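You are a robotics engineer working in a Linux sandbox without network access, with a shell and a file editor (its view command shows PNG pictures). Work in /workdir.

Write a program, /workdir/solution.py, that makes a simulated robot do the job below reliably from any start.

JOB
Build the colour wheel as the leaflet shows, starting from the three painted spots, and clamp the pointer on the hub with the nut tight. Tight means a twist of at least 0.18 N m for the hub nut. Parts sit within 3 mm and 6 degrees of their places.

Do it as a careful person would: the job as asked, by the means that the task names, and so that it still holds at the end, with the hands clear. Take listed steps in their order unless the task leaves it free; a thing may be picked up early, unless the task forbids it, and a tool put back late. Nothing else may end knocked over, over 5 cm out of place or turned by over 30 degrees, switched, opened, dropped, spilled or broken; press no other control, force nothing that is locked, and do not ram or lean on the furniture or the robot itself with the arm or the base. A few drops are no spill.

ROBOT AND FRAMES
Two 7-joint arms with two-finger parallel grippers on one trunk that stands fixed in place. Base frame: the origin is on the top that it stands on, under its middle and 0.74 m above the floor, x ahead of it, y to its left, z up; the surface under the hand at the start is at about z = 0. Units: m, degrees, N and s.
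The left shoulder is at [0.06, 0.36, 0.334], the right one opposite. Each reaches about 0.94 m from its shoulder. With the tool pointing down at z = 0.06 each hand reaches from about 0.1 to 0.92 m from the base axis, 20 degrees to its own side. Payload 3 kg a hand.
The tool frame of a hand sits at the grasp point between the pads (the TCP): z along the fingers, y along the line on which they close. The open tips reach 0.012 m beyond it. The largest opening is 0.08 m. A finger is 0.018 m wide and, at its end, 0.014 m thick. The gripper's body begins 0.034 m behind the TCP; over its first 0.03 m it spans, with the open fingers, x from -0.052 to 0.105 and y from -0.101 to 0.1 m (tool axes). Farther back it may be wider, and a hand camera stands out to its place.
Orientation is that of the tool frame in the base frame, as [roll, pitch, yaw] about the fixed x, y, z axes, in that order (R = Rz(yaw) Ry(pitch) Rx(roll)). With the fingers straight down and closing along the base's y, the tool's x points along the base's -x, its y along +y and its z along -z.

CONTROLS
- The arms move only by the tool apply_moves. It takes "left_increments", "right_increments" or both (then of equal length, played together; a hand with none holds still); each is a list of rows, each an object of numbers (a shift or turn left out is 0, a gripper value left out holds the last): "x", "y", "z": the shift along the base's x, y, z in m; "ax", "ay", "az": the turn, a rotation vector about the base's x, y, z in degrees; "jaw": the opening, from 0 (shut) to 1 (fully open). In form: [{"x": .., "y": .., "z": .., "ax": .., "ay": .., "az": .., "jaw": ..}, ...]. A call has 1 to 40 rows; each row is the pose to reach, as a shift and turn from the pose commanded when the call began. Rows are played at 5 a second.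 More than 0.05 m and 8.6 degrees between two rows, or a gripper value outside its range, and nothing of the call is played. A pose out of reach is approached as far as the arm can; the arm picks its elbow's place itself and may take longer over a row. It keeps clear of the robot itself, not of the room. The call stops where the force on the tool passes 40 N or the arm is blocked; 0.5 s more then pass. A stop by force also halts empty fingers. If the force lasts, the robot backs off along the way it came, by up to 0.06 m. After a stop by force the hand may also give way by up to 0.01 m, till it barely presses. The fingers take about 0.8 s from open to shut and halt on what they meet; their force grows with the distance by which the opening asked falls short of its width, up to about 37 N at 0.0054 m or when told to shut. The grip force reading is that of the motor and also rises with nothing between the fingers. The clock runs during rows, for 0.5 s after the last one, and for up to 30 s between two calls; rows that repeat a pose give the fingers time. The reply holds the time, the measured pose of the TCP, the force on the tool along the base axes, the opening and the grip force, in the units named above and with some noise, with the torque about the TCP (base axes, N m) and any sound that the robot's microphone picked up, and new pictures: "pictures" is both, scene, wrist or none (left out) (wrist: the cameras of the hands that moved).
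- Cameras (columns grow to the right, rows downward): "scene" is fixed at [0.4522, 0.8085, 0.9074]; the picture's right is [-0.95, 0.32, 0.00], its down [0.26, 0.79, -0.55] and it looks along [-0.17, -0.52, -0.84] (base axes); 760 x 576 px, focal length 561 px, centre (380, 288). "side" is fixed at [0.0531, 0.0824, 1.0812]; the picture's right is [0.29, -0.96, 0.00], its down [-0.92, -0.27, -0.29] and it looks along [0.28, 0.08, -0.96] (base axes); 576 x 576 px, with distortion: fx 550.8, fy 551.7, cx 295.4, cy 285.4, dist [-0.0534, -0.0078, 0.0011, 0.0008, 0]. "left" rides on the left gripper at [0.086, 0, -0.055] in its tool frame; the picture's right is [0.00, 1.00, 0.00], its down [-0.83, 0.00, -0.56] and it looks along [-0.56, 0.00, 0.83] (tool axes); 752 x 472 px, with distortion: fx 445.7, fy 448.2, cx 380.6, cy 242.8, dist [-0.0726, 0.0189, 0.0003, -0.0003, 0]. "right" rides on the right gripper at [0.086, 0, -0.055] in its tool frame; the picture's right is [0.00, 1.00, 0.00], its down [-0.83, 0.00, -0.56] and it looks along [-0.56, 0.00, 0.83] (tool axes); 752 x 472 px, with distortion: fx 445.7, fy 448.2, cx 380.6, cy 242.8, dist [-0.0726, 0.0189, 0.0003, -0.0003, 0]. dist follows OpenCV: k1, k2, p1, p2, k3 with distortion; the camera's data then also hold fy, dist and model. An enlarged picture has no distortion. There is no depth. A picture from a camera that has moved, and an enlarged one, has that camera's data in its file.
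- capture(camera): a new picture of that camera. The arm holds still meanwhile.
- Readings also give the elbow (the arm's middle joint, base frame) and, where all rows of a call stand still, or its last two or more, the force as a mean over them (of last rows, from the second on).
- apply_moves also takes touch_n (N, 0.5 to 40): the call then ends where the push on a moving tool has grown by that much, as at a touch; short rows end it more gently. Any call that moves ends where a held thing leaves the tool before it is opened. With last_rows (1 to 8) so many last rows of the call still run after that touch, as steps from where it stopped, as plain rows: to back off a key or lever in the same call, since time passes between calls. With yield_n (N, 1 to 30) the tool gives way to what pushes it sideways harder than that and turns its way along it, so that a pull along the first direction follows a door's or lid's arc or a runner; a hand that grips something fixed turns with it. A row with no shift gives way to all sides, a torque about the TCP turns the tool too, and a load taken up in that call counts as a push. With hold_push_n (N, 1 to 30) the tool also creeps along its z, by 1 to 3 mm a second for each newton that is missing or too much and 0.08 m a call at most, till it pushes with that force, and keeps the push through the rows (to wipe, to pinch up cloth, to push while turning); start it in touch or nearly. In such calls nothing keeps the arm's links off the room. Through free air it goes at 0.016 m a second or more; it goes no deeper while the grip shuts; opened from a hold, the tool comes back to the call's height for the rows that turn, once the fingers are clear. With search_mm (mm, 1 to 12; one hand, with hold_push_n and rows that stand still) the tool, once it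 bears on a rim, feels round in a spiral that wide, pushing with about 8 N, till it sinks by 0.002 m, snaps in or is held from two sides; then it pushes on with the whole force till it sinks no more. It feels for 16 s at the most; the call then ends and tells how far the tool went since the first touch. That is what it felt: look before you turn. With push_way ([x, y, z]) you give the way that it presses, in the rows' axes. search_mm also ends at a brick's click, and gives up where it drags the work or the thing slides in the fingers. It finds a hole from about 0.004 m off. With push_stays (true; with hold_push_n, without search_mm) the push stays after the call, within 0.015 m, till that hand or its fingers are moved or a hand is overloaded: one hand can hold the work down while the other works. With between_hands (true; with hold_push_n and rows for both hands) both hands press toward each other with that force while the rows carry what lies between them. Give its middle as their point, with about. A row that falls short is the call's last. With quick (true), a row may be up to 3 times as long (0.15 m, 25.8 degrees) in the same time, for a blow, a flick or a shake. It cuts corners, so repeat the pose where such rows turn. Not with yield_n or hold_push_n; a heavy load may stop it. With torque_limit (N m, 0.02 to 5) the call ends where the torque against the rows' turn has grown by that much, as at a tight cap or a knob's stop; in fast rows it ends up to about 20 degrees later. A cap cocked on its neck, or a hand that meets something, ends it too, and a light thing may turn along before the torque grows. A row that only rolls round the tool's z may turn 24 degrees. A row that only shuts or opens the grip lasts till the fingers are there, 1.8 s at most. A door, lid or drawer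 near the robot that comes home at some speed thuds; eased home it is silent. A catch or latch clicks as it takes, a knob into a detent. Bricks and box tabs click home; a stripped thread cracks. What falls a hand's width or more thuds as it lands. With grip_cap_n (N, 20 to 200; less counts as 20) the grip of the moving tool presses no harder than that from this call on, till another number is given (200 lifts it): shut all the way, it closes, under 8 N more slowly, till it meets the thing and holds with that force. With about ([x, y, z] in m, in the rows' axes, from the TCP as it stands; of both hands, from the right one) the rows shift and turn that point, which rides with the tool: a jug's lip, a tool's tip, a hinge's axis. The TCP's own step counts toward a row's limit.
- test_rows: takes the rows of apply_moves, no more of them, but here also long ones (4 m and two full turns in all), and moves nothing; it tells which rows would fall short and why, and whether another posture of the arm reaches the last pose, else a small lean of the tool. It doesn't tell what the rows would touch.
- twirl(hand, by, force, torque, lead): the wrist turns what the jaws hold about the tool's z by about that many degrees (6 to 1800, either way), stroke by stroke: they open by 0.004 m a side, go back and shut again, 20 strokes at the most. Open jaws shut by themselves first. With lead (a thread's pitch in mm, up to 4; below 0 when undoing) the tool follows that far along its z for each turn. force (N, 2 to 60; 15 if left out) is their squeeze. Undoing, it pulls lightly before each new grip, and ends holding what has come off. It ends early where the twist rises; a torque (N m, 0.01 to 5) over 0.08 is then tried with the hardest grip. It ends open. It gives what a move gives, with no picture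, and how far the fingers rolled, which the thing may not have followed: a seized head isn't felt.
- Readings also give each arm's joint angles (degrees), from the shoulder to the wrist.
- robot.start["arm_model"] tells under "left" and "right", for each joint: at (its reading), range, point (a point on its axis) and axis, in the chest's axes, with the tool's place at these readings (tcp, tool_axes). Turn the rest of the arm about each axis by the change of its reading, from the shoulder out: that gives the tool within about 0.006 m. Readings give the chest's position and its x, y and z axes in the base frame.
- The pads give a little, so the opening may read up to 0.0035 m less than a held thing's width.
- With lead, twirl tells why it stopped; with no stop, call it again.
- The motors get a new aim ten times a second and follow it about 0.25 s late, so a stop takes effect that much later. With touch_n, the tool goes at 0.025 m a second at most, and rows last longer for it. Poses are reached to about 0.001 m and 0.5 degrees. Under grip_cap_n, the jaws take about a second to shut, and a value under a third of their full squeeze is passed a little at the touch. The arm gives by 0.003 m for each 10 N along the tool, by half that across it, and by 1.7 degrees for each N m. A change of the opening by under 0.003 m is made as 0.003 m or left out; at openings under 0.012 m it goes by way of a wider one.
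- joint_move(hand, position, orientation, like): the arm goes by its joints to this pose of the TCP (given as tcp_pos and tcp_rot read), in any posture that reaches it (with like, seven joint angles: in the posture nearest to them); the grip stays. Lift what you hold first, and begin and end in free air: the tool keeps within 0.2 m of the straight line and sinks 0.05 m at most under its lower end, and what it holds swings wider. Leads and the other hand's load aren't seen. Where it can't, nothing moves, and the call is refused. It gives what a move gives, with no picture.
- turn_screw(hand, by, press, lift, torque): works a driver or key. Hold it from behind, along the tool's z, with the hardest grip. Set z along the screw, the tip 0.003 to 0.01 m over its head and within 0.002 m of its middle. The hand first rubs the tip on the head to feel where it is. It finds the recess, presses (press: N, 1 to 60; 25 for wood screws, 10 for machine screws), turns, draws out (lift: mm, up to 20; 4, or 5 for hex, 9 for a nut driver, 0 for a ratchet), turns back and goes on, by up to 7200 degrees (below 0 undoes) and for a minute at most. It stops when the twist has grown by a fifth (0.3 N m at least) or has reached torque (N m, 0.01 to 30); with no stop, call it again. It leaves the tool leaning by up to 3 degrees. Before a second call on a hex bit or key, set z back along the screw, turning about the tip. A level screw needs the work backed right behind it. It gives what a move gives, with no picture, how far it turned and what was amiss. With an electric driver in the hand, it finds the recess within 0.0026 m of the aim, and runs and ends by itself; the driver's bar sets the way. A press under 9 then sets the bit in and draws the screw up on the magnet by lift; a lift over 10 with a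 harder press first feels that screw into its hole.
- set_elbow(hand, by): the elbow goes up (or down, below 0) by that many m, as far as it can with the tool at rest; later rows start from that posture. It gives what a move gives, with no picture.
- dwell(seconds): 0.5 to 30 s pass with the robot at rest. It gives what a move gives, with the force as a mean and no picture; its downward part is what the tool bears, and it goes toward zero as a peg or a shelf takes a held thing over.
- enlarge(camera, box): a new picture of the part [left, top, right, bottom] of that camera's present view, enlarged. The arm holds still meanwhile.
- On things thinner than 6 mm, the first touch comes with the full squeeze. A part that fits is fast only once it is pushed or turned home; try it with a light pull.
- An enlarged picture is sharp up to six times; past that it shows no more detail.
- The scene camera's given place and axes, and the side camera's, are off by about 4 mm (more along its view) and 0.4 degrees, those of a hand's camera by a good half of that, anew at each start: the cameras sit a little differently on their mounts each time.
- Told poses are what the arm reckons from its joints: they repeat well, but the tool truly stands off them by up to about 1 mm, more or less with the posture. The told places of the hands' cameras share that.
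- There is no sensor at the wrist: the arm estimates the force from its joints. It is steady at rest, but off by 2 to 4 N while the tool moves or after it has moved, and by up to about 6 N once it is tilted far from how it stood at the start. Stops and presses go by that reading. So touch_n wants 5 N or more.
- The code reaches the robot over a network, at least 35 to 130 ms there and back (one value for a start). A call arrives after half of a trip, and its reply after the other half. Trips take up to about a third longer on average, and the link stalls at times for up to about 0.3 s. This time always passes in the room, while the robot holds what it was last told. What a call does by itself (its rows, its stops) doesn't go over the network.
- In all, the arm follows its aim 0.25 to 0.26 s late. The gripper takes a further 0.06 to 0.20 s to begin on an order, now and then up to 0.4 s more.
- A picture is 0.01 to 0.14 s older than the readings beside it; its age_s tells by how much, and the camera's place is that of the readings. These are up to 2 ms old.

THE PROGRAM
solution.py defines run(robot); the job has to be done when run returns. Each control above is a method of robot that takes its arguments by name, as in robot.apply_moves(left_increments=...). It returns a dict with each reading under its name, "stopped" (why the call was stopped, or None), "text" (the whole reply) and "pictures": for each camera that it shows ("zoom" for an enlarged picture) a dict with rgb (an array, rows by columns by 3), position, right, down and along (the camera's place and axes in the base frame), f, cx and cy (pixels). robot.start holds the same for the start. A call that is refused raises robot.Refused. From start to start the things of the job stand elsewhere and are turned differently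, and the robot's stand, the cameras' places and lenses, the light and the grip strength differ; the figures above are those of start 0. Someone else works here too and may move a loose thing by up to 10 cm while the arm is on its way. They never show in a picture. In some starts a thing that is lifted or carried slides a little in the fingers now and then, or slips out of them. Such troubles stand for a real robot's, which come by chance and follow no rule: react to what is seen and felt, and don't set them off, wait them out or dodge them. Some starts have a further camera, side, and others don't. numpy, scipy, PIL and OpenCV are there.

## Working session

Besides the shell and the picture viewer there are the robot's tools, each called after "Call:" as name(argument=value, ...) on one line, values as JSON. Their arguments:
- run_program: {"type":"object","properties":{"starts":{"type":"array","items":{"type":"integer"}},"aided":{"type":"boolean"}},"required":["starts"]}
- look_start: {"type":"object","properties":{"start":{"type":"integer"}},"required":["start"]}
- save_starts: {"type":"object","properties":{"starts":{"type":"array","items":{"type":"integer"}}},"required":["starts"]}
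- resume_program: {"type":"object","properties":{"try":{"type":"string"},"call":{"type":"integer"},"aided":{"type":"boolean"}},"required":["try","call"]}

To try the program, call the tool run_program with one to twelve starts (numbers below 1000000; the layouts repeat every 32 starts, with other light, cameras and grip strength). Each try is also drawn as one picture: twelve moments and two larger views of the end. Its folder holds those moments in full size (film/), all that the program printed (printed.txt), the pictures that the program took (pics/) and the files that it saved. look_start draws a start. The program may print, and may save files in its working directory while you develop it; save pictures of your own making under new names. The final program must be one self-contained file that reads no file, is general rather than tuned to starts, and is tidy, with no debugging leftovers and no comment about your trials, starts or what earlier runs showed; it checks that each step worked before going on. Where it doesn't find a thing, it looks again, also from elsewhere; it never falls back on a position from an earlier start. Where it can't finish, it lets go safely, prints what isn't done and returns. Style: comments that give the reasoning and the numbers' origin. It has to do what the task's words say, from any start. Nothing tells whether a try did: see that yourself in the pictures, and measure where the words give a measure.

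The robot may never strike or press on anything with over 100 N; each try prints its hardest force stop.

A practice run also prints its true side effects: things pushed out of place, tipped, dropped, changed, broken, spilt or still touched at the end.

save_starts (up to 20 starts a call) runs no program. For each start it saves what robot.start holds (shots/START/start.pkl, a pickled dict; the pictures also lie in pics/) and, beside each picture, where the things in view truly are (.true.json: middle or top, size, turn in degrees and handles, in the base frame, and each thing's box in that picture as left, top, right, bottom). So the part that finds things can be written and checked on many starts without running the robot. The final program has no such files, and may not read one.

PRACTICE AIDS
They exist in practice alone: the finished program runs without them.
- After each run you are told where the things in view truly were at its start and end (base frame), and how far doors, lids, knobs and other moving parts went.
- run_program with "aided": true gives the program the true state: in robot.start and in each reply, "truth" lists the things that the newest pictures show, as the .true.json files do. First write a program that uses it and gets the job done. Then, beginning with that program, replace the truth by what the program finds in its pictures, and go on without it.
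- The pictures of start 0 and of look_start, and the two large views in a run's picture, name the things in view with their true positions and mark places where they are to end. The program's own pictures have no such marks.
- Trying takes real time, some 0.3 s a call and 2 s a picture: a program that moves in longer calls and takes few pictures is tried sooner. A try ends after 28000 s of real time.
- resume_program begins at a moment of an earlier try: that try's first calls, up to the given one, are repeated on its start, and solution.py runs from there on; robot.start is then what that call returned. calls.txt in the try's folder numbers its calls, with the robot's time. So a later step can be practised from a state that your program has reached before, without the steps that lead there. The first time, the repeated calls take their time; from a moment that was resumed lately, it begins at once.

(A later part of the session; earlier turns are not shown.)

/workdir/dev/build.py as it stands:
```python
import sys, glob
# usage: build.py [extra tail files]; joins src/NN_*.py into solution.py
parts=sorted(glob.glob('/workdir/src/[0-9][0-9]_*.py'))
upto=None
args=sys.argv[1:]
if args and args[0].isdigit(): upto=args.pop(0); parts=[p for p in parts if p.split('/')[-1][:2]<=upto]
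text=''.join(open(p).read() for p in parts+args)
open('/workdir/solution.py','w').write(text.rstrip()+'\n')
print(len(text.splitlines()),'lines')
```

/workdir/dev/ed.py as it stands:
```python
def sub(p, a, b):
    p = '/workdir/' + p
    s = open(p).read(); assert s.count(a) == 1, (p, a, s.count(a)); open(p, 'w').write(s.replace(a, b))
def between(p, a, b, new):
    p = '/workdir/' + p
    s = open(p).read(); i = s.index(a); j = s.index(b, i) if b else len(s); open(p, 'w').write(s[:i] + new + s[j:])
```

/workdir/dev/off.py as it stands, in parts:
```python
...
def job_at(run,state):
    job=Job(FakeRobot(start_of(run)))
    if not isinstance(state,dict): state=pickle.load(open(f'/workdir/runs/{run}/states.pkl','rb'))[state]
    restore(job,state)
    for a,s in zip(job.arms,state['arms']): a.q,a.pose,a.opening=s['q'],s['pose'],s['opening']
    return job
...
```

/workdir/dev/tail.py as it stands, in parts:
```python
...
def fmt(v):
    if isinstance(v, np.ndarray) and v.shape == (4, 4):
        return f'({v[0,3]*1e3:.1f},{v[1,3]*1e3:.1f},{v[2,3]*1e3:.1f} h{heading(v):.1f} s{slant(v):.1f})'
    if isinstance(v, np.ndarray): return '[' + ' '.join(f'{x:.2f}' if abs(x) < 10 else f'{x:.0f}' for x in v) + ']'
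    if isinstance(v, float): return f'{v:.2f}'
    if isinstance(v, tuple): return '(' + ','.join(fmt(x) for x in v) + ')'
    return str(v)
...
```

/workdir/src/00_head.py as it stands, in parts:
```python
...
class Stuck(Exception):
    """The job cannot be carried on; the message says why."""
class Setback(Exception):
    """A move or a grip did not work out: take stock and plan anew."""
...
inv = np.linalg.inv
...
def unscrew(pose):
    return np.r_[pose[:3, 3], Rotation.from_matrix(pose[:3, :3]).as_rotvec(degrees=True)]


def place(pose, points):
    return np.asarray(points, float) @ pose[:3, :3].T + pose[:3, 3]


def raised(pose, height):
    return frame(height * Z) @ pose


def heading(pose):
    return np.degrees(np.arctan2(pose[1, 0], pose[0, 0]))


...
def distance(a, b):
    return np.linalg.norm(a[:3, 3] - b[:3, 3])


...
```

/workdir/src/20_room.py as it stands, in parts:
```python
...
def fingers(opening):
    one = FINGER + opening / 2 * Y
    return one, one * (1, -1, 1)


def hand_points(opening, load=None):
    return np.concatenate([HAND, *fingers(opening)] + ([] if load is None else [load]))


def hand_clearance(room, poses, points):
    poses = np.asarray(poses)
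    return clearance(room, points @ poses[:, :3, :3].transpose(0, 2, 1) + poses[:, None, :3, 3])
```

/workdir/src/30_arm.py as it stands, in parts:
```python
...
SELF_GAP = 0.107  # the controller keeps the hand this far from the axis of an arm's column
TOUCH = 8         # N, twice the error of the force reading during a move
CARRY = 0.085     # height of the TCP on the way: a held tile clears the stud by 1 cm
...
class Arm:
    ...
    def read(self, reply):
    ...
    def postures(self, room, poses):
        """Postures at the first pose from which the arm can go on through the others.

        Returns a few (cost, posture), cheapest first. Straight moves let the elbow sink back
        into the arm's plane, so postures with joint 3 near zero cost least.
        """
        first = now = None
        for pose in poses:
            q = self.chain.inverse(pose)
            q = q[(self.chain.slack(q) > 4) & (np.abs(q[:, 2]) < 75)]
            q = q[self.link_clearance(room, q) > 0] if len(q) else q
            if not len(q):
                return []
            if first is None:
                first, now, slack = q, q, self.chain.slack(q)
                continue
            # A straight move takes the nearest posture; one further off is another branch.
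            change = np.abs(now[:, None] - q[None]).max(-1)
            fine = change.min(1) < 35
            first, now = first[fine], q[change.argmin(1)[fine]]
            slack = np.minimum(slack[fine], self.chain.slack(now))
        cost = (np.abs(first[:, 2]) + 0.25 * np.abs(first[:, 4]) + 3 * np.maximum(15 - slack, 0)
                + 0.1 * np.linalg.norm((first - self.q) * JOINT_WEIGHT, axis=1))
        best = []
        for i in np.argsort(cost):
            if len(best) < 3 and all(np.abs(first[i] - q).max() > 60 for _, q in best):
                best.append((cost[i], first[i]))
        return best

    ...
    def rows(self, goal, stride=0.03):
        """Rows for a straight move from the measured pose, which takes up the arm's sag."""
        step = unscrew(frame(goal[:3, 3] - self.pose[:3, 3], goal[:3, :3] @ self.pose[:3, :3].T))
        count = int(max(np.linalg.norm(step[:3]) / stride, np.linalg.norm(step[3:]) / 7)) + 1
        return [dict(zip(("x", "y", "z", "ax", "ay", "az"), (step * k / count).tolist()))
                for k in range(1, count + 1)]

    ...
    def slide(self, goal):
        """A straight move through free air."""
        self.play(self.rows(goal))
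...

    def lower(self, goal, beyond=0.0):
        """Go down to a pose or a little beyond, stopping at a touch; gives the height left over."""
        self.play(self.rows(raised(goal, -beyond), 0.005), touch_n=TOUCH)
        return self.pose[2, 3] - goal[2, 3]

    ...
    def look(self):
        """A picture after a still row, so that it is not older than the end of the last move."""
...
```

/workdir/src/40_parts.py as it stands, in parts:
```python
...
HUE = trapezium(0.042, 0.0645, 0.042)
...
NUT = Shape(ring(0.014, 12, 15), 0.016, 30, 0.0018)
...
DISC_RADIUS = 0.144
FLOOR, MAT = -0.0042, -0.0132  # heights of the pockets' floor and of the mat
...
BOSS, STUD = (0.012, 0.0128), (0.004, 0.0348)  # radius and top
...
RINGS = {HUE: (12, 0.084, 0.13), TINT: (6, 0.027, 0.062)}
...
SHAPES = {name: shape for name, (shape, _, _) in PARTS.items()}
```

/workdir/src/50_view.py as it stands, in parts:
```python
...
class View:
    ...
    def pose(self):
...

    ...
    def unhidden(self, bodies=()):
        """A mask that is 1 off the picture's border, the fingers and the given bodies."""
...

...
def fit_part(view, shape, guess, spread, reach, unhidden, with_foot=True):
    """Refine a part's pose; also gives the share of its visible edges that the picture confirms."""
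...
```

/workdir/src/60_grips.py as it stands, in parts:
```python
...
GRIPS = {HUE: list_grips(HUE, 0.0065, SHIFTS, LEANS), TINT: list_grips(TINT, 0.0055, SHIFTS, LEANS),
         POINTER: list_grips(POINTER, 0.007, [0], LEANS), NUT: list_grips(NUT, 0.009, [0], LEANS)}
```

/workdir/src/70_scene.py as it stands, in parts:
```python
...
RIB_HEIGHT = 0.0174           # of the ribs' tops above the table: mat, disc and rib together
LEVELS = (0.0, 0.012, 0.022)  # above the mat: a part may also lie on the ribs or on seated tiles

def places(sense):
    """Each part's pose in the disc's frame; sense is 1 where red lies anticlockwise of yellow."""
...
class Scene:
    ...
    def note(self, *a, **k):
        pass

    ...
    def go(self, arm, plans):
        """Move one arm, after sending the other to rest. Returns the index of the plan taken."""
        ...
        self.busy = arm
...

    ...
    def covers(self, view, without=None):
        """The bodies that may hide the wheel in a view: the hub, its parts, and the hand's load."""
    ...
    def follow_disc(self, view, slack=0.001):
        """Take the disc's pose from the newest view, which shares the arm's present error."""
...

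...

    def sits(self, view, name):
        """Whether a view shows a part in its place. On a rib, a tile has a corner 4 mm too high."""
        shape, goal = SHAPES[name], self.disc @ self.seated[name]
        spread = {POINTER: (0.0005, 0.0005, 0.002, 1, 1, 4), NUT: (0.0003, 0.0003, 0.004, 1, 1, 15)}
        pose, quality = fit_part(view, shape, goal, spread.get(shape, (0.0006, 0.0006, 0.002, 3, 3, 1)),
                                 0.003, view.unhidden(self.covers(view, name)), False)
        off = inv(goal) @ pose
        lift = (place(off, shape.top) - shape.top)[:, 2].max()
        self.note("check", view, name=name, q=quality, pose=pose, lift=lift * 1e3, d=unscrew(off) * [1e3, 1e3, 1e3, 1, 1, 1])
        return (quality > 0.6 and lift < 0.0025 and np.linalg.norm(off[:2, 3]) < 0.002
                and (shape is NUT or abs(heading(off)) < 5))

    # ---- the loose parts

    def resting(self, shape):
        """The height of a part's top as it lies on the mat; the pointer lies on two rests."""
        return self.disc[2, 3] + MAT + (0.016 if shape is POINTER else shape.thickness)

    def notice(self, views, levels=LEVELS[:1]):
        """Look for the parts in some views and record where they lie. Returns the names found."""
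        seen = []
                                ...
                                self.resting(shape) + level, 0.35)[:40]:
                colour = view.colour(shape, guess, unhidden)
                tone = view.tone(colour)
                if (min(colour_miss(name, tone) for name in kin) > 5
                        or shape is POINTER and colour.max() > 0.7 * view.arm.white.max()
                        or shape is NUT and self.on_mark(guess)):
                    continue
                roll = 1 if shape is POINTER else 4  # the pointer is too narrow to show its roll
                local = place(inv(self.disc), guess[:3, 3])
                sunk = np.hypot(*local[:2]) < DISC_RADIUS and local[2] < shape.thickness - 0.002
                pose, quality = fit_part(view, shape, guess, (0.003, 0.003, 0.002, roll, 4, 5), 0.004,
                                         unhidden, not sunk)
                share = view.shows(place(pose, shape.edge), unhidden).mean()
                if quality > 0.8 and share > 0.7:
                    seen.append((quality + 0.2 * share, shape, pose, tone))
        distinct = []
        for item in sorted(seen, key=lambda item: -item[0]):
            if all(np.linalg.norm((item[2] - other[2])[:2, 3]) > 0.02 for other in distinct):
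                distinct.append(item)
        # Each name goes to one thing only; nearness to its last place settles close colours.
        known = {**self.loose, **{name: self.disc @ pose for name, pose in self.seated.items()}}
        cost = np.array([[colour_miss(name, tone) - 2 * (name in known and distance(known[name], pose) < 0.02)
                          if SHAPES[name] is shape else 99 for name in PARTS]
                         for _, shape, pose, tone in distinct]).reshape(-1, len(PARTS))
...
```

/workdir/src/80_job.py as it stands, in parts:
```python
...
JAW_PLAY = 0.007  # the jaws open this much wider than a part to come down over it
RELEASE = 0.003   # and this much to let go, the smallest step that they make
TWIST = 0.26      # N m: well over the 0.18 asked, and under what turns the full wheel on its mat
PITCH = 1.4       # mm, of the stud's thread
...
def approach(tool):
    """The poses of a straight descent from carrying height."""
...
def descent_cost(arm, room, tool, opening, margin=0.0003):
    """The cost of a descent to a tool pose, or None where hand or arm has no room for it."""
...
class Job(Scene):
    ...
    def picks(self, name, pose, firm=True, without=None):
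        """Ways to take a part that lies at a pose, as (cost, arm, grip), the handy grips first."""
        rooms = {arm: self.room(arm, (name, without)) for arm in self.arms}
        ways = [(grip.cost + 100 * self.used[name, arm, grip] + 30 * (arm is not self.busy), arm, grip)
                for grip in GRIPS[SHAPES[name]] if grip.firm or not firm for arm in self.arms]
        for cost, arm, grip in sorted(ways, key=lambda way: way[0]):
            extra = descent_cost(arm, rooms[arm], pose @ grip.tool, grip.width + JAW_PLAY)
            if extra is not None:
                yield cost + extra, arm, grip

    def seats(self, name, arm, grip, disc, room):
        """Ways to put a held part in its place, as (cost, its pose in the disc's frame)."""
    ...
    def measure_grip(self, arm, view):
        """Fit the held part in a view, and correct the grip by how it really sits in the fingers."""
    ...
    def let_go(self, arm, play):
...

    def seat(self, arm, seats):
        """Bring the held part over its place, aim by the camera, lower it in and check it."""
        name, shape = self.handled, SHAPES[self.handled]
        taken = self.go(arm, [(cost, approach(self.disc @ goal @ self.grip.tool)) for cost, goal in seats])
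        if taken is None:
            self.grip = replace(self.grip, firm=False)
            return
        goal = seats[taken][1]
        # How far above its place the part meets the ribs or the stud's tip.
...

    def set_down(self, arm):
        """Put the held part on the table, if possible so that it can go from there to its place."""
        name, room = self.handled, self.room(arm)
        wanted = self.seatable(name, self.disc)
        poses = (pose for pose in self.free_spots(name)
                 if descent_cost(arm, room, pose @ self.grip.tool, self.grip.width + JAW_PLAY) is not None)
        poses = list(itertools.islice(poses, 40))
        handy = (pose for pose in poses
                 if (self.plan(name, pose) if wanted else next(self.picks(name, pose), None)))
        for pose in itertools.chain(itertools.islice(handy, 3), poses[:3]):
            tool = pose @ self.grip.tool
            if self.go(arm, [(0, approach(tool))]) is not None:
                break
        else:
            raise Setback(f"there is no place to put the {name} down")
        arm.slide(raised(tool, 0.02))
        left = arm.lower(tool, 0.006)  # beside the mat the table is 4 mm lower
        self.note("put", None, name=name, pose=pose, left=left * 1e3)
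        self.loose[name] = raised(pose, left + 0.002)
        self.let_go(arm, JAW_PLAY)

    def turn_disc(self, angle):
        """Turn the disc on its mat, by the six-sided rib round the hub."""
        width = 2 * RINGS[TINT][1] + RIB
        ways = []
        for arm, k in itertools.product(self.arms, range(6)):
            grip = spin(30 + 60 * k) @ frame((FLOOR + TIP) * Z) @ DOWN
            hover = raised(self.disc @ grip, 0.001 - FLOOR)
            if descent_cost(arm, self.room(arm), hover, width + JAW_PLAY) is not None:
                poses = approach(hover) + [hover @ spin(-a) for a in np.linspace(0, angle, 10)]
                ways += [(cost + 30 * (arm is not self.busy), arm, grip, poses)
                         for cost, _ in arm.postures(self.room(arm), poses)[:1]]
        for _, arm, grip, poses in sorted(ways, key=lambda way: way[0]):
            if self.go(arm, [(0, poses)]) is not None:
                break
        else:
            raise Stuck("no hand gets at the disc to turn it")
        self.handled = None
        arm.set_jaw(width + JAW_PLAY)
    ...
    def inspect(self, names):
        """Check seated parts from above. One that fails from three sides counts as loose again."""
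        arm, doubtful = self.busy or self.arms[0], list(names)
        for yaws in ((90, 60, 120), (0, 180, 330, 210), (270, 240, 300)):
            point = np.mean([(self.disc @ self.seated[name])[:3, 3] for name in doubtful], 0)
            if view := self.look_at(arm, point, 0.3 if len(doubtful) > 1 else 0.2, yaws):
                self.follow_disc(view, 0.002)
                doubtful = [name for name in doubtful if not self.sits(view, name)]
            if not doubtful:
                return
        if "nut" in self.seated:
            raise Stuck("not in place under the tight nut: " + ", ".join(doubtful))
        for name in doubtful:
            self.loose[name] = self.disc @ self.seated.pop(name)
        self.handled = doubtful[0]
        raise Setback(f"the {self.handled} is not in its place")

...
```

```bash
cd /workdir && cat > dev/t1.py <<'E'
exec(open('dev/off.py').read())
job=job_at('023_start10',475)
print(job.loose.keys(), fmt(job.disc))
name='blue'; pose=job.loose[name]; print(fmt(pose), fmt(job.disc@job.places[name]))
for arm in job.arms:
    room=job.room(arm,(name,))
    for g in GRIPS[HUE][:8]:
        tool=pose@g.tool; poses=approach(tool)
        line=[raised(tool,h) for h in np.linspace(0,distance(*poses),6)]
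        print(arm.side,round(g.cost),g.firm,round(hand_clearance(room,line,hand_points(g.width+JAW_PLAY)).min()*1e3,1),[round(c) for c,_ in arm.postures(room,poses)])
E
python3 dev/t1.py; cat dev/t2.py dev/t3.py dev/t4.py
```

```text
dict_keys(['nut', 'orange', 'yellow-orange', 'primrose', 'peach', 'sky', 'pointer', 'blue']) (349.8,199.1,16.9 h-19.4 s0.2)
(329.9,302.4,23.3 h101.3 s5.9) (330.0,304.2,25.8 h100.6 s0.2)
left 0 True -3.7 [85, 117]
left 0 True -3.7 [81, 117]
left 24 True -3.8 [86, 118]
left 24 True -3.4 [88, 118]
left 24 True -3.4 [81, 117]
left 24 True -3.8 [82, 118]
left 30 True -2.8 [88, 120]
left 30 True -3.6 [70]
right 0 True -3.7 [20, 94]
right 0 True -3.7 [20, 94]
right 24 True -3.8 [19, 98]
right 24 True -3.4 [20, 100]
right 24 True -3.4 [20, 100]
right 24 True -3.8 [19, 98]
right 30 True -2.8 [22, 105]
right 30 True -3.6 [22, 94]
exec(open('dev/off.py').read())
VERBOSE=True
for run in sys.argv[1:]:
  for e in log_of(run):
    for what,k in e.get('notes',[]):
        if what=='held':
            job,v=view_of(run,e); job.measure_grip(v.arm,v)
exec(open('dev/off.py').read())
run=sys.argv[1]; ims=[]
want=[a.split(':') for a in sys.argv[2:]]
for e in log_of(run):
    for what,k in e.get('notes',[]):
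        if [e['tag'],what,k.get('name')] in want:
            job,v=view_of(run,e); sh=SHAPES[k['name']]
            m=match_edges(v,sh,k['pose'],0.00075,v.unhidden(),what!='check')
            px=v.project(place(k['pose'],sh.corners)); c=(px.min(0)+px.max(0))/2; h=max(np.ptp(px,axis=0).max()*0.75,40)
            box=[int(max(c[0]-h,0)),int(max(c[1]-h,0)),int(min(c[0]+h,752)),int(min(c[1]+h,472))]
            ims.append(draw(v,[(v.project(place(k['pose'],sh.edge)),(0,0,255)),(m.pixels,(255,0,0))],box,460/(2*h)))
montage('dev/o.png',ims,3)
exec(open('dev/off.py').read())
run=sys.argv[1]; T=[];F=[]
for e in log_of(run):
    for what,k in e.get('notes',[]):
        if what in('held','pick') and k['pose'] is not None:
            job,v=view_of(run,e); sh=SHAPES[k['name']]; u=v.unhidden()
            match_edges(v,sh,k['pose'],0.00075,u); r,t=v.dbg; T+=list(r[t])
            for d in ring(0.005,4,45):
                match_edges(v,sh,k['pose']@frame(d),0.00075,u); r,t=v.dbg; F+=list(r[t])
for th in (0.01,0.015,0.02,0.025,0.03,0.04,0.05): print(th,np.mean(np.array(T)>th).round(3),np.mean(np.array(F)>th).round(3))
```

```bash
cd /workdir && cat > dev/e1.py <<'E'
exec(open('dev/ed.py').read())
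between('src/70_scene.py','    def sits(self, view, name):','    # ---- the loose parts','''    def sits(self, view, name, close=False):
        """Whether a view shows a part in its place; its height shows only from close by."""
        shape, goal = SHAPES[name], self.disc @ self.seated[name]
        play, twist = (0.001, 2) if shape in RINGS else (0.0004, 15 if shape is NUT else 4)
        rise, tip = (0.002, 3 if shape in RINGS else 1) if close else (0.0002, 0.1)
        pose, quality = fit_part(view, shape, goal, (play, play, rise, tip, tip, twist), 0.003,
                                 view.unhidden(self.covers(view, name)), False)
        off = inv(goal) @ pose
        lift = (place(off, shape.top) - shape.top)[:, 2].max()
        self.note("check", view, name=name, q=quality, pose=pose, lift=lift * 1e3, d=unscrew(off) * [1e3, 1e3, 1e3, 1, 1, 1], close=close)
        # A tile that has caught on a rib has a corner 4 mm too high.
        return (quality > 0.6 and lift < 0.0028 and np.linalg.norm(off[:2, 3]) < 0.0025
                and (shape is NUT or abs(heading(off)) < 5))

''')
sub('src/70_scene.py','''LEVELS = (0.0, 0.012, 0.022)  # above the mat: a part may also lie on the ribs or on seated tiles''',
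'''# What a part may lie on, as heights above the mat: the mat, a pocket, the ribs, seated tiles.
LEVELS = (0.0, FLOOR - MAT, -MAT, FLOOR - MAT + HUE.thickness)''')
sub('src/70_scene.py','''                local = place(inv(self.disc), guess[:3, 3])
                sunk = np.hypot(*local[:2]) < DISC_RADIUS and local[2] < shape.thickness - 0.002
                pose, quality = fit_part(view, shape, guess, (0.003, 0.003, 0.002, roll, 4, 5), 0.004,
                                         unhidden, not sunk)
''','''                local = place(inv(self.disc), guess[:3, 3])
                on_disc = np.hypot(*local[:2]) < DISC_RADIUS
                sunk = on_disc and local[2] < shape.thickness - 0.002
                pose, quality = fit_part(view, shape, guess, (0.003, 0.003, 0.002, roll, 4, 5), 0.004,
                                         unhidden, not sunk)
                lowest = place(pose, shape.corners)[:, 2].min()
                pose = raised(pose, max(on_disc * (self.disc[2, 3] + FLOOR) - lowest, 0))
''')
sub('src/30_arm.py','TOUCH = 8         # N, twice the error of the force reading during a move','TOUCH = 14        # N, twice the worst error of the force reading during a move')
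sub('src/30_arm.py','''        cost = (np.abs(first[:, 2]) + 0.25 * np.abs(first[:, 4]) + 3 * np.maximum(15 - slack, 0)
''','''        cost = (np.abs(first[:, 2]) + 0.25 * np.abs(first[:, 4]) + 3 * np.maximum(15 - slack, 0)
                + 1.5 * np.maximum(now[:, 3] - 150, 0)
''')
sub('src/30_arm.py','''        into the arm's plane, so postures with joint 3 near zero cost least.''','''        into the arm's plane, so postures with joint 3 near zero cost least. A tightly folded
        arm follows its aim less well.''')
sub('src/30_arm.py','self.rows(raised(goal, -beyond), 0.005)','self.rows(raised(goal, -beyond), 0.003)')
sub('src/80_job.py','30 * (arm is not self.busy), arm, grip)\n','15 * (arm is not self.busy), arm, grip)\n')
sub('src/80_job.py','cost + 30 * (arm is not self.busy)','cost + 15 * (arm is not self.busy)')
between('src/80_job.py','    def seat(self, arm, seats):','    def set_down(self, arm):','''    def aim(self, arm, goal, height):
        """Hold the part so high over its place, by what the camera shows of both.

        Returns the tool pose that seats it, or None where it has slid too far in the fingers.
        """
        view = arm.look()
        self.measure_grip(arm, view)
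        self.follow_disc(view)
        tool = self.disc @ goal @ self.grip.tool
        if descent_cost(arm, self.room(arm), tool, self.grip.width, -0.001) is None:
            return None
        arm.slide(raised(tool, height))
        self.note("align", None, off=unscrew(inv(raised(tool, height)) @ arm.pose) * [1e3, 1e3, 1e3, 1, 1, 1])
        return tool

    def insert(self, arm, goal):
        """Lower the held part into its place. Returns False where this grip will not do for it."""
        shape = SHAPES[self.handled]
        # How far above its place the part meets the ribs or the stud's tip.
        entry = -FLOOR if shape in RINGS else STUD[1] - goal[2, 3] + shape.thickness
        # The nut only slides on as far as the thread, about half of the way.
        enough = entry - 0.003 if shape is NUT else 0.002
        for tries in range(3):
            if tries:
                arm.slide(raised(arm.pose, 0.01))
            elif self.aim(arm, goal, entry + 0.01) is None:
                return False
            if (tool := self.aim(arm, goal, entry + 0.003)) is None:
                return False
            left = arm.lower(tool, 0.001)
            self.note("in", None, left=left * 1e3, off=unscrew(inv(tool) @ arm.pose) * [1e3, 1e3, 1e3, 1, 1, 1], force=arm.force, q=arm.q)
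            if left < enough:
                return True
        # Feeling for the way in comes last, because it may drag the disc along.
        arm.play([{"z": 0.0}] * 3, hold_push_n=8, search_mm=3, push_way=[0, 0, -1])
        self.note("searched", None, off=unscrew(inv(tool) @ arm.pose) * [1e3, 1e3, 1e3, 1, 1, 1], force=arm.force)
        if arm.pose[2, 3] - tool[2, 3] > enough:
            raise Setback(f"the {self.handled} did not go in")
        return True

    def seat(self, arm, seats):
        """Bring the held part to its place, put it in, and check it from close by."""
        name = self.handled
        taken = self.go(arm, [(cost, approach(self.disc @ goal @ self.grip.tool)) for cost, goal in seats])
        if taken is None or not self.insert(arm, seats[taken][1]):
            self.grip = replace(self.grip, firm=False)
            return arm.rise()
        if name == "nut":
            self.tighten(arm)
        else:
            self.let_go(arm, RELEASE)
        self.seated[name] = seats[taken][1]
        view = arm.look()
        self.follow_disc(view, 0.002)
        if not self.sits(view, name, True):
            self.reject([name])

    def tighten(self, arm):
        """Run the nut down the thread, about six turns, till the twist is there."""
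        arm.load = None
        for _ in range(6):
            reply = arm.read(self.robot.twirl(hand=arm.side, by=900, torque=TWIST, lead=PITCH))
            self.note("twirl", None, rolled=reply["fingers rolled"], pose=arm.pose, text=reply["text"][-200:].replace("\\n", "|"))
            if arm.stopped:
                break
        tight = "torque asked" in (arm.stopped or "")
        arm.rise()
        if not tight:
            raise Stuck("the nut does not come tight")

''')
sub('src/80_job.py','''        if "nut" in self.seated:
            raise Stuck("not in place under the tight nut: " + ", ".join(doubtful))
        for name in doubtful:
            self.loose[name] = self.disc @ self.seated.pop(name)
        self.handled = doubtful[0]
''','''        self.reject(doubtful)

    def reject(self, names):
        """Count parts as loose again that were found out of their places."""
        for name in names:
            self.loose[name] = self.disc @ self.seated.pop(name)
        if "nut" in [*self.seated, *names]:
            raise Stuck("with the nut tight, something is out of its place")
        self.handled = names[0]
''')
sub('src/80_job.py','''        """Check seated parts from above. One that fails from three sides counts as loose again."""''','''        """Check seated parts from above; a doubtful one gets a look from two more sides."""''')
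sub('src/80_job.py','''        arm.slide(raised(tool, 0.02))
        left = arm.lower(tool, 0.006)''','''        self.notice([arm.look()])  # something may have been moved to this spot
        if descent_cost(arm, self.room(arm), tool, self.grip.width + JAW_PLAY) is None or any(
                distance(pose, other) < 0.07 for other in self.loose.values()):
            return
        arm.slide(raised(tool, 0.02))
        left = arm.lower(tool, 0.006)''')
E
python3 dev/e1.py && grep -n "def set_down" -A32 src/80_job.py
```

```text
218:    def set_down(self, arm):
219-        """Put the held part on the table, if possible so that it can go from there to its place."""
220-        name, room = self.handled, self.room(arm)
221-        wanted = self.seatable(name, self.disc)
222-        poses = (pose for pose in self.free_spots(name)
223-                 if descent_cost(arm, room, pose @ self.grip.tool, self.grip.width + JAW_PLAY) is not None)
224-        poses = list(itertools.islice(poses, 40))
225-        handy = (pose for pose in poses
226-                 if (self.plan(name, pose) if wanted else next(self.picks(name, pose), None)))
227-        for pose in itertools.chain(itertools.islice(handy, 3), poses[:3]):
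228-            tool = pose @ self.grip.tool
229-            if self.go(arm, [(0, approach(tool))]) is not None:
230-                break
231-        else:
232-            raise Setback(f"there is no place to put the {name} down")
233-        self.notice([arm.look()])  # something may have been moved to this spot
234-        if descent_cost(arm, self.room(arm), tool, self.grip.width + JAW_PLAY) is None or any(
235-                distance(pose, other) < 0.07 for other in self.loose.values()):
236-            return
237-        arm.slide(raised(tool, 0.02))
238-        left = arm.lower(tool, 0.006)  # beside the mat the table is 4 mm lower
239-        self.note("put", None, name=name, pose=pose, left=left * 1e3)
240-        self.loose[name] = raised(pose, left + 0.002)
241-        self.let_go(arm, JAW_PLAY)
242-
243-    def turn_disc(self, angle):
244-        """Turn the disc on its mat, by the six-sided rib round the hub."""
245-        width = 2 * RINGS[TINT][1] + RIB
246-        ways = []
247-        for arm, k in itertools.product(self.arms, range(6)):
248-            grip = spin(30 + 60 * k) @ frame((FLOOR + TIP) * Z) @ DOWN
249-            hover = raised(self.disc @ grip, 0.001 - FLOOR)
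250-            if descent_cost(arm, self.room(arm), hover, width + JAW_PLAY) is not None:
```

```bash
cd /workdir && cat > dev/e1.py <<'E'
exec(open('dev/ed.py').read())
between('src/80_job.py','        self.notice([arm.look()])  # something','        arm.slide(raised(tool, 0.02))','''        known = dict(self.loose)
        self.notice([arm.look()])
        self.loose.pop(name, None)
        if any(distance(known[other], self.loose[other]) > 0.01 for other in known):
            return  # someone has moved a part, maybe to this very spot
''')
E
python3 dev/e1.py && echo "023_start10 428" > dev/resume.txt && python3 dev/build.py dev/tail.py && python3 -c "import ast;ast.parse(open('solution.py').read())" && sed -n 425,432p runs/023_start10/calls.txt | cut -c1-150
```

```text
1654 lines
425 689.7 s apply_moves
426 691.0 s apply_moves
427 691.9 s apply_moves
428 692.7 s apply_moves
429 695.0 s joint_move
430 695.8 s apply_moves
431 698.5 s joint_move
432 699.2 s apply_moves
```

Call:
resume_program(try="023_start10", call=428, aided=true)

```text
start 10: the program ran to its end; ended at 784 s after 53 calls; force stops 0; side effects: none; picture: runs/024_start10/film.png
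truly, at the start (base frame, m): colour wheel disc middle [0.355, 0.2, 0.028], turned -90.0 degrees; primrose tint tile middle [0.332, -0.236, 0.011], turned -103.0 degrees; peach tint tile middle [0.517, -0.141, 0.011], turned -78.0 degrees; rose tint tile middle [0.395, 0.497, 0.011], turned -90.0 degrees; lilac tint tile middle [0.224, -0.106, 0.011], turned 32.0 degrees; sky tint tile middle [0.475, -0.015, 0.011], turned 144.0 degrees; mint tint tile middle [0.315, 0.405, 0.011], turned -90.0 degrees; yellow hue tile middle [0.235, 0.405, 0.011], turned -90.0 degrees; yellow orange hue tile middle [0.315, 0.497, 0.011], turned -90.0 degrees; orange hue tile middle [0.365, -0.093, 0.011], turned 176.0 degrees; red orange hue tile middle [0.315, 0.589, 0.011], turned -90.0 degrees; red hue tile middle [0.328, -0.016, 0.011], turned -8.0 degrees; red violet hue tile middle [0.395, 0.405, 0.011], turned -90.0 degrees; violet hue tile middle [0.452, -0.221, 0.011], turned -157.0 degrees; blue violet hue tile middle [0.235, 0.497, 0.011], turned -90.0 degrees; blue hue tile middle [0.185, -0.249, 0.01], turned -165.0 degrees
truly, at the end (base frame, m): colour wheel disc middle [0.352, 0.198, 0.028], turned -109.0 degrees; primrose tint tile middle [0.392, 0.179, 0.023], turned -109.0 degrees; peach tint tile middle [0.358, 0.15, 0.022], turned -169.0 degrees; rose tint tile middle [0.316, 0.166, 0.022], turned 131.0 degrees; lilac tint tile middle [0.309, 0.212, 0.02], turned 70.0 degrees; sky tint tile middle [0.344, 0.242, 0.02], turned 11.0 degrees; mint tint tile middle [0.385, 0.227, 0.02], turned -49.0 degrees; yellow hue tile middle [0.452, 0.162, 0.02], turned -110.0 degrees; yellow orange hue tile middle [0.421, 0.116, 0.02], turned -140.0 degrees; orange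 hue tile middle [0.371, 0.092, 0.02], turned -169.0 degrees; red orange hue tile middle [0.316, 0.097, 0.02], turned 160.0 degrees; red hue tile middle [0.271, 0.128, 0.02], turned 131.0 degrees; red violet hue tile middle [0.246, 0.178, 0.02], turned 101.0 degrees; violet hue tile middle [0.251, 0.234, 0.02], turned 71.0 degrees; blue violet hue tile middle [0.282, 0.279, 0.02], turned 41.0 degrees; blue hue tile middle [0.332, 0.303, 0.02], turned 11.0 degrees
Traceback (most recent call last):
  File "solution.py", line 1489, in advance
    return self.turn_disc(self.best_turn(names, headings))
           ~~~~~~~~~~~~~~^^^^^^^^^^^^^^^^^^^^^^^^^^^^^^^^^
  File "solution.py", line 1438, in turn_disc
    raise Stuck("no hand gets at the disc to turn it")
<run_path>.Stuck: no hand gets at the disc to turn it
real 107 cpu 39 pictures 19 seated 15
```

```bash
cd /workdir && grep -v -E " (part|disc|state) " runs/024_start10/notes.txt | cut -c1-250 | head -70
```

```text
430 675s c1 check name=red q=1.00 pose=(270.7,127.5,26.3 h-139.2 s0.0) lift=-0.12 d=[-0.13 0.72 -0.13 -0.00 0.02 0.33] close=False TRUE err [-0.33 -0.52 -0.23] yaw -0.2 tilt 0
430 675s c1 check name=blue q=1.00 pose=(332.6,302.3,26.3 h100.5 s0.1) lift=0.09 d=[-0.33 -0.39 0.08 0.00 0.01 0.08] close=False TRUE err [0.57 -0.67 -0.21] yaw -0.5 tilt 0
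430 675s c1 check name=yellow q=0.97 pose=(452.0,161.4,26.3 h-19.9 s0.1) lift=0.00 d=[-0.31 -0.31 -0.00 -0.00 -0.00 -0.35] close=False TRUE err [-0.03 -0.63 -0.17] yaw 0.1 tilt 0
430 675s c1 check name=orange q=1.00 pose=(370.6,92.0,26.5 h-79.5 s0.1) lift=0.14 d=[0.13 -0.36 0.13 -0.00 -0.01 0.01] close=False TRUE err [-0.40 -0.05 0.05] yaw -0.5 tilt 0
430 675s c1 check name=violet q=0.98 pose=(250.5,233.6,26.0 h160.5 s0.1) lift=-0.24 d=[0.29 -0.35 -0.24 0.00 0.02 0.03] close=False TRUE err [-0.45 -0.41 -0.45] yaw -0.5 tilt 0
430 675s c1 check name=green q=1.00 pose=(432.7,266.7,26.3 h40.5 s0.0) lift=0.12 d=[-0.20 0.12 0.09 -0.01 -0.06 0.06] close=False
430 675s c1 check name=yellow-orange q=1.00 pose=(420.8,115.8,26.5 h-49.6 s0.1) lift=0.11 d=[0.01 -0.22 0.11 -0.00 -0.01 -0.08] close=False TRUE err [-0.22 -0.21 -0.02] yaw 0.4 tilt 0
430 675s c1 check name=red-orange q=1.00 pose=(316.2,96.7,26.5 h-109.8 s0.0) lift=0.07 d=[-0.29 0.36 0.07 -0.00 0.01 -0.23] close=False TRUE err [0.16 -0.31 -0.01] yaw 0.2 tilt 0
430 675s c1 check name=red-violet q=1.00 pose=(246.0,177.7,26.2 h-169.5 s0.1) lift=-0.19 d=[0.35 0.17 -0.20 -0.00 -0.00 0.08] close=False TRUE err [-0.01 -0.26 -0.35] yaw -0.5 tilt 0
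430 675s c1 check name=blue-violet q=1.00 pose=(282.1,279.0,26.1 h130.4 s0.1) lift=-0.11 d=[0.13 -0.13 -0.13 0.01 0.03 -0.07] close=False TRUE err [0.13 -0.02 -0.39] yaw -0.6 tilt 0
430 675s c1 check name=blue-green q=1.00 pose=(387.0,298.4,26.2 h70.5 s0.1) lift=0.03 d=[0.06 0.37 0.02 0.00 0.00 0.07] close=False
430 675s c1 check name=yellow-green q=1.00 pose=(456.9,216.9,26.3 h10.3 s0.1) lift=0.02 d=[0.13 0.10 0.02 0.00 -0.01 -0.13] close=False
430 675s c1 check name=primrose q=0.44 pose=(394.3,183.3,26.3 h-18.4 s0.1) lift=0.01 d=[0.49 0.99 0.01 -0.00 -0.00 1.18] close=False TRUE err [2.26 4.25 -3.18] yaw 0.6 tilt 6
430 675s c1 check name=peach q=0.40 pose=(359.0,155.0,26.3 h-79.5 s0.1) lift=-0.00 d=[-1.49 -0.37 -0.00 -0.00 0.00 0.09] close=False TRUE err [0.96 5.00 -2.15] yaw -0.5 tilt 10
430 675s c1 check name=rose q=1.00 pose=(316.8,165.1,26.6 h-139.5 s0.1) lift=0.25 d=[2.80 2.02 0.24 0.00 -0.03 0.06] close=False TRUE err [0.85 -0.86 -1.91] yaw -0.5 tilt 10
430 675s c1 check name=lilac q=1.00 pose=(309.3,211.8,26.2 h160.4 s0.1) lift=-0.09 d=[0.12 0.49 -0.09 -0.00 0.01 -0.06] close=False TRUE err [0.32 -0.16 -0.29] yaw 0.4 tilt 0
430 675s c1 check name=sky q=1.00 pose=(343.8,241.4,26.3 h100.5 s0.1) lift=0.01 d=[0.16 -0.37 0.01 0.00 0.00 0.07] close=False TRUE err [-0.20 -0.65 -0.22] yaw -0.5 tilt 0
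430 675s c1 check name=mint q=1.00 pose=(385.1,226.7,26.3 h40.5 s0.1) lift=0.08 d=[0.09 0.55 0.07 0.00 -0.01 0.05] close=False TRUE err [0.11 -0.29 -0.15] yaw -0.5 tilt 0
430 675s c1 check name=pointer q=0.61 pose=(351.4,196.0,38.5 h-20.7 s0.1) lift=0.22 d=[0.32 -1.30 0.20 -0.00 -0.01 -1.12] close=False
432 679s c1 check name=primrose q=0.54 pose=(393.6,183.1,26.4 h-18.5 s0.1) lift=0.00 d=[0.39 0.10 0.00 -0.00 0.00 1.02] close=False TRUE err [1.61 4.13 -3.14] yaw 0.5 tilt 6
432 679s c1 check name=peach q=1.00 pose=(357.5,151.4,26.4 h-79.6 s0.1) lift=0.12 d=[2.50 -2.36 0.12 -0.00 -0.00 -0.07] close=False TRUE err [-0.52 1.42 -2.10] yaw -0.6 tilt 10
432 679s c1 check name=rose q=0.96 pose=(316.6,166.1,26.5 h-139.6 s0.1) lift=0.22 d=[2.61 1.81 0.21 -0.01 -0.02 -0.06] close=False TRUE err [0.59 0.13 -2.01] yaw -0.6 tilt 10
434 684s c1 check name=primrose q=0.94 pose=(391.6,179.8,26.4 h-21.6 s0.3) lift=0.09 d=[-1.29 -3.45 0.08 -0.01 0.02 -1.94] close=False TRUE err [-0.32 0.78 -3.12] yaw -2.6 tilt 6
434 684s c1 check name=peach q=0.63 pose=(360.6,153.3,26.1 h-79.6 s0.4) lift=0.03 d=[0.52 0.42 0.03 -0.01 0.01 0.05] close=False TRUE err [2.65 3.34 -2.40] yaw -0.6 tilt 10
434 684s c1 check name=rose q=0.69 pose=(316.6,166.7,25.9 h-143.3 s0.3) lift=0.09 d=[2.57 0.52 0.07 0.00 -0.03 -3.63] close=False TRUE err [0.61 0.67 -2.62] yaw -4.3 tilt 10
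434 684s c1 SETBACK why=the primrose is not in its place
440 700s c8 check name=red q=1.00 pose=(270.3,127.6,26.5 h-139.3 s0.1) lift=-0.11 d=[-0.13 0.78 -0.12 -0.01 0.02 0.26] close=False TRUE err [-0.72 -0.43 -0.02] yaw -0.3 tilt 0
440 700s c8 check name=blue q=1.00 pose=(332.2,302.5,26.5 h100.5 s0.1) lift=0.10 d=[-0.34 -0.43 0.10 0.00 0.00 0.09] close=False TRUE err [0.22 -0.54 -0.02] yaw -0.5 tilt 0
440 700s c8 check name=yellow q=1.00 pose=(451.6,161.5,26.6 h-20.0 s0.1) lift=-0.00 d=[-0.27 -0.30 -0.00 0.00 0.00 -0.39] close=False TRUE err [-0.42 -0.54 0.14] yaw 0.0 tilt 0
440 700s c8 check name=orange q=1.00 pose=(370.3,92.1,26.8 h-79.5 s0.1) lift=0.14 d=[0.14 -0.26 0.13 -0.00 -0.01 0.07] close=False TRUE err [-0.74 0.06 0.33] yaw -0.5 tilt 0
440 700s c8 check name=violet q=0.98 pose=(250.1,233.7,26.2 h160.5 s0.1) lift=-0.22 d=[0.27 -0.33 -0.22 -0.00 0.01 0.02] close=False TRUE err [-0.85 -0.29 -0.29] yaw -0.5 tilt 0
440 700s c8 check name=green q=1.00 pose=(432.4,266.9,26.6 h40.6 s0.1) lift=0.11 d=[-0.17 0.10 0.09 -0.00 -0.06 0.21] close=False
440 700s c8 check name=yellow-orange q=1.00 pose=(420.4,115.9,26.8 h-49.6 s0.1) lift=0.11 d=[0.03 -0.14 0.11 -0.00 -0.01 -0.02] close=False TRUE err [-0.57 -0.07 0.30] yaw 0.4 tilt 0
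440 700s c8 check name=red-orange q=1.00 pose=(315.8,96.8,26.7 h-109.8 s0.1) lift=0.08 d=[-0.30 0.43 0.08 -0.00 0.00 -0.21] close=False TRUE err [-0.21 -0.20 0.25] yaw 0.2 tilt 0
440 700s c8 check name=red-violet q=1.00 pose=(245.6,177.8,26.3 h-169.5 s0.1) lift=-0.19 d=[0.32 0.21 -0.20 -0.00 -0.00 0.07] close=False TRUE err [-0.39 -0.17 -0.18] yaw -0.5 tilt 0
440 700s c8 check name=blue-violet q=1.00 pose=(281.8,279.1,26.3 h130.3 s0.1) lift=-0.08 d=[0.10 -0.16 -0.09 -0.00 0.03 -0.18] close=False TRUE err [-0.23 0.10 -0.21] yaw -0.7 tilt 0
440 700s c8 check name=blue-green q=1.00 pose=(386.7,298.5,26.5 h70.4 s0.1) lift=0.05 d=[0.08 0.33 0.04 0.00 -0.00 -0.03] close=False
440 700s c8 check name=yellow-green q=1.00 pose=(456.5,217.0,26.6 h10.4 s0.1) lift=0.02 d=[0.18 0.06 0.02 0.00 -0.01 0.01] close=False
440 700s c8 check name=peach q=0.40 pose=(358.5,155.0,26.6 h-79.3 s0.1) lift=-0.00 d=[-1.39 -0.40 -0.00 -0.00 0.00 0.27] close=False TRUE err [0.53 5.01 -1.90] yaw -0.3 tilt 10
440 700s c8 check name=lilac q=1.00 pose=(309.0,212.0,26.4 h160.3 s0.1) lift=-0.09 d=[0.05 0.48 -0.09 -0.00 0.01 -0.10] close=False TRUE err [-0.03 -0.06 -0.10] yaw 0.3 tilt 0
440 700s c8 check name=sky q=1.00 pose=(343.4,241.5,26.5 h100.5 s0.1) lift=0.02 d=[0.13 -0.43 0.02 0.00 0.00 0.10] close=False TRUE err [-0.55 -0.55 -0.01] yaw -0.5 tilt 0
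440 700s c8 check name=mint q=1.00 pose=(384.7,226.8,26.6 h40.5 s0.1) lift=0.08 d=[0.11 0.53 0.07 0.00 -0.01 0.07] close=False TRUE err [-0.27 -0.18 0.09] yaw -0.5 tilt 0
440 700s c8 check name=pointer q=0.62 pose=(350.7,196.0,38.7 h-21.0 s0.1) lift=0.23 d=[0.10 -1.53 0.21 -0.01 -0.01 -1.40] close=False
442 703s c8 check name=peach q=0.83 pose=(357.6,151.0,26.3 h-79.5 s0.3) lift=0.17 d=[2.43 -2.29 0.16 -0.00 -0.01 0.04] close=False TRUE err [-0.34 1.00 -2.24] yaw -0.5 tilt 10
444 706s c8 check name=peach q=0.71 pose=(357.4,151.5,26.5 h-79.6 s0.2) lift=0.18 d=[2.46 -2.52 0.17 -0.01 -0.01 -0.07] close=False TRUE err [-0.58 1.46 -1.97] yaw -0.6 tilt 10
444 706s c8 SETBACK why=the peach is not in its place
451 731s c15 check name=red q=1.00 pose=(270.6,128.9,26.3 h-139.2 s0.1) lift=-0.08 d=[-0.17 0.87 -0.08 -0.01 0.01 0.38] close=False TRUE err [-0.40 0.91 -0.17] yaw -0.2 tilt 0
451 731s c15 check name=blue q=1.00 pose=(332.4,303.8,26.6 h100.6 s0.1) lift=0.26 d=[-0.37 -0.44 0.25 0.00 -0.03 0.09] close=False TRUE err [0.38 0.84 0.10] yaw -0.4 tilt 0
451 731s c15 check name=yellow q=1.00 pose=(451.7,163.0,26.7 h-19.8 s0.1) lift=0.06 d=[-0.37 -0.26 0.06 -0.00 -0.00 -0.28] close=False TRUE err [-0.28 1.01 0.20] yaw 0.2 tilt 0
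451 731s c15 check name=orange q=1.00 pose=(370.5,93.5,26.7 h-79.5 s0.1) lift=0.15 d=[0.09 -0.29 0.15 0.00 -0.01 0.06] close=False TRUE err [-0.51 1.54 0.23] yaw -0.5 tilt 0
451 731s c15 check name=violet q=1.00 pose=(250.5,235.1,26.2 h160.4 s0.1) lift=-0.07 d=[0.12 -0.43 -0.07 0.00 0.01 -0.05] close=False TRUE err [-0.49 1.12 -0.28] yaw -0.6 tilt 0
451 731s c15 check name=green q=0.98 pose=(432.4,268.4,26.6 h40.4 s0.1) lift=0.08 d=[-0.23 0.21 0.06 -0.01 -0.04 -0.09] close=False
451 731s c15 check name=yellow-orange q=1.00 pose=(420.6,117.4,26.8 h-49.5 s0.1) lift=0.13 d=[-0.02 -0.18 0.12 -0.00 -0.00 0.00] close=False TRUE err [-0.39 1.39 0.26] yaw 0.5 tilt 0
451 731s c15 check name=red-orange q=1.00 pose=(316.1,98.2,26.6 h-109.7 s0.1) lift=0.11 d=[-0.32 0.45 0.10 -0.00 0.01 -0.17] close=False TRUE err [0.06 1.21 0.10] yaw 0.3 tilt 0
451 731s c15 check name=red-violet q=1.00 pose=(245.8,179.2,26.2 h-169.5 s0.1) lift=-0.14 d=[0.33 0.23 -0.15 -0.01 -0.02 0.07] close=False TRUE err [-0.19 1.18 -0.32] yaw -0.5 tilt 0
451 731s c15 check name=blue-violet q=1.00 pose=(282.1,280.4,26.4 h130.4 s0.1) lift=0.13 d=[-0.10 -0.19 0.12 0.01 0.02 -0.02] close=False TRUE err [0.08 1.35 -0.08] yaw -0.6 tilt 0
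451 731s c15 check name=blue-green q=1.00 pose=(386.9,299.8,26.5 h70.4 s0.1) lift=0.12 d=[-0.03 0.18 0.11 -0.00 -0.01 -0.04] close=False
451 731s c15 check name=yellow-green q=1.00 pose=(456.6,218.5,26.6 h10.4 s0.1) lift=0.04 d=[0.12 0.16 0.04 0.00 -0.01 -0.05] close=False
451 731s c15 check name=lilac q=1.00 pose=(309.2,213.4,26.4 h160.4 s0.1) lift=-0.01 d=[0.02 0.44 -0.01 -0.00 0.00 -0.03] close=False TRUE err [0.21 1.37 -0.12] yaw 0.4 tilt 0
451 731s c15 check name=sky q=1.00 pose=(343.6,242.9,26.5 h100.5 s0.1) lift=0.13 d=[0.13 -0.42 0.13 0.00 -0.01 0.02] close=False TRUE err [-0.38 0.86 0.05] yaw -0.5 tilt 0
451 731s c15 check name=mint q=1.00 pose=(384.8,228.3,26.6 h40.5 s0.1) lift=0.15 d=[0.06 0.57 0.15 -0.00 -0.01 0.05] close=False TRUE err [-0.15 1.26 0.14] yaw -0.5 tilt 0
451 731s c15 check name=pointer q=0.62 pose=(350.2,197.7,38.7 h-21.1 s0.1) lift=0.19 d=[-0.65 -1.53 0.19 -0.01 -0.00 -1.52] close=False
453 733s c15 check name=red q=1.00 pose=(270.6,128.9,26.3 h-139.2 s0.1) lift=-0.08 d=[-0.17 0.87 -0.08 -0.00 0.02 0.37] close=False TRUE err [-0.36 0.92 -0.18] yaw -0.2 tilt 0
453 733s c15 check name=blue q=1.00 pose=(332.4,303.9,26.6 h100.5 s0.1) lift=0.25 d=[-0.38 -0.45 0.23 0.01 -0.03 0.08] close=False TRUE err [0.41 0.85 0.05] yaw -0.5 tilt 0
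453 733s c15 check name=yellow q=1.00 pose=(451.7,163.0,26.7 h-19.8 s0.1) lift=0.07 d=[-0.38 -0.26 0.07 -0.00 0.00 -0.30] close=False TRUE err [-0.26 1.03 0.15] yaw 0.2 tilt 0
453 733s c15 check name=orange q=1.00 pose=(370.5,93.6,26.7 h-79.5 s0.1) lift=0.15 d=[0.09 -0.29 0.15 0.00 -0.01 0.06] close=False TRUE err [-0.49 1.56 0.21] yaw -0.5 tilt 0
453 733s c15 check name=violet q=0.98 pose=(250.5,235.1,26.2 h160.4 s0.1) lift=-0.05 d=[0.10 -0.44 -0.05 0.01 0.00 -0.10] close=False TRUE err [-0.44 1.14 -0.27] yaw -0.6 tilt 0
453 733s c15 check name=green q=1.00 pose=(432.4,268.4,26.5 h40.4 s0.1) lift=0.09 d=[-0.23 0.22 0.07 -0.01 -0.05 -0.11] close=False
453 733s c15 check name=yellow-orange q=1.00 pose=(420.6,117.4,26.7 h-49.5 s0.1) lift=0.13 d=[-0.02 -0.18 0.13 -0.00 -0.01 0.00] close=False TRUE err [-0.36 1.41 0.22] yaw 0.5 tilt 0
453 733s c15 check name=red-orange q=1.00 pose=(316.1,98.2,26.6 h-109.7 s0.1) lift=0.11 d=[-0.32 0.44 0.10 -0.00 0.00 -0.19] close=False TRUE err [0.09 1.23 0.09] yaw 0.3 tilt 0
```

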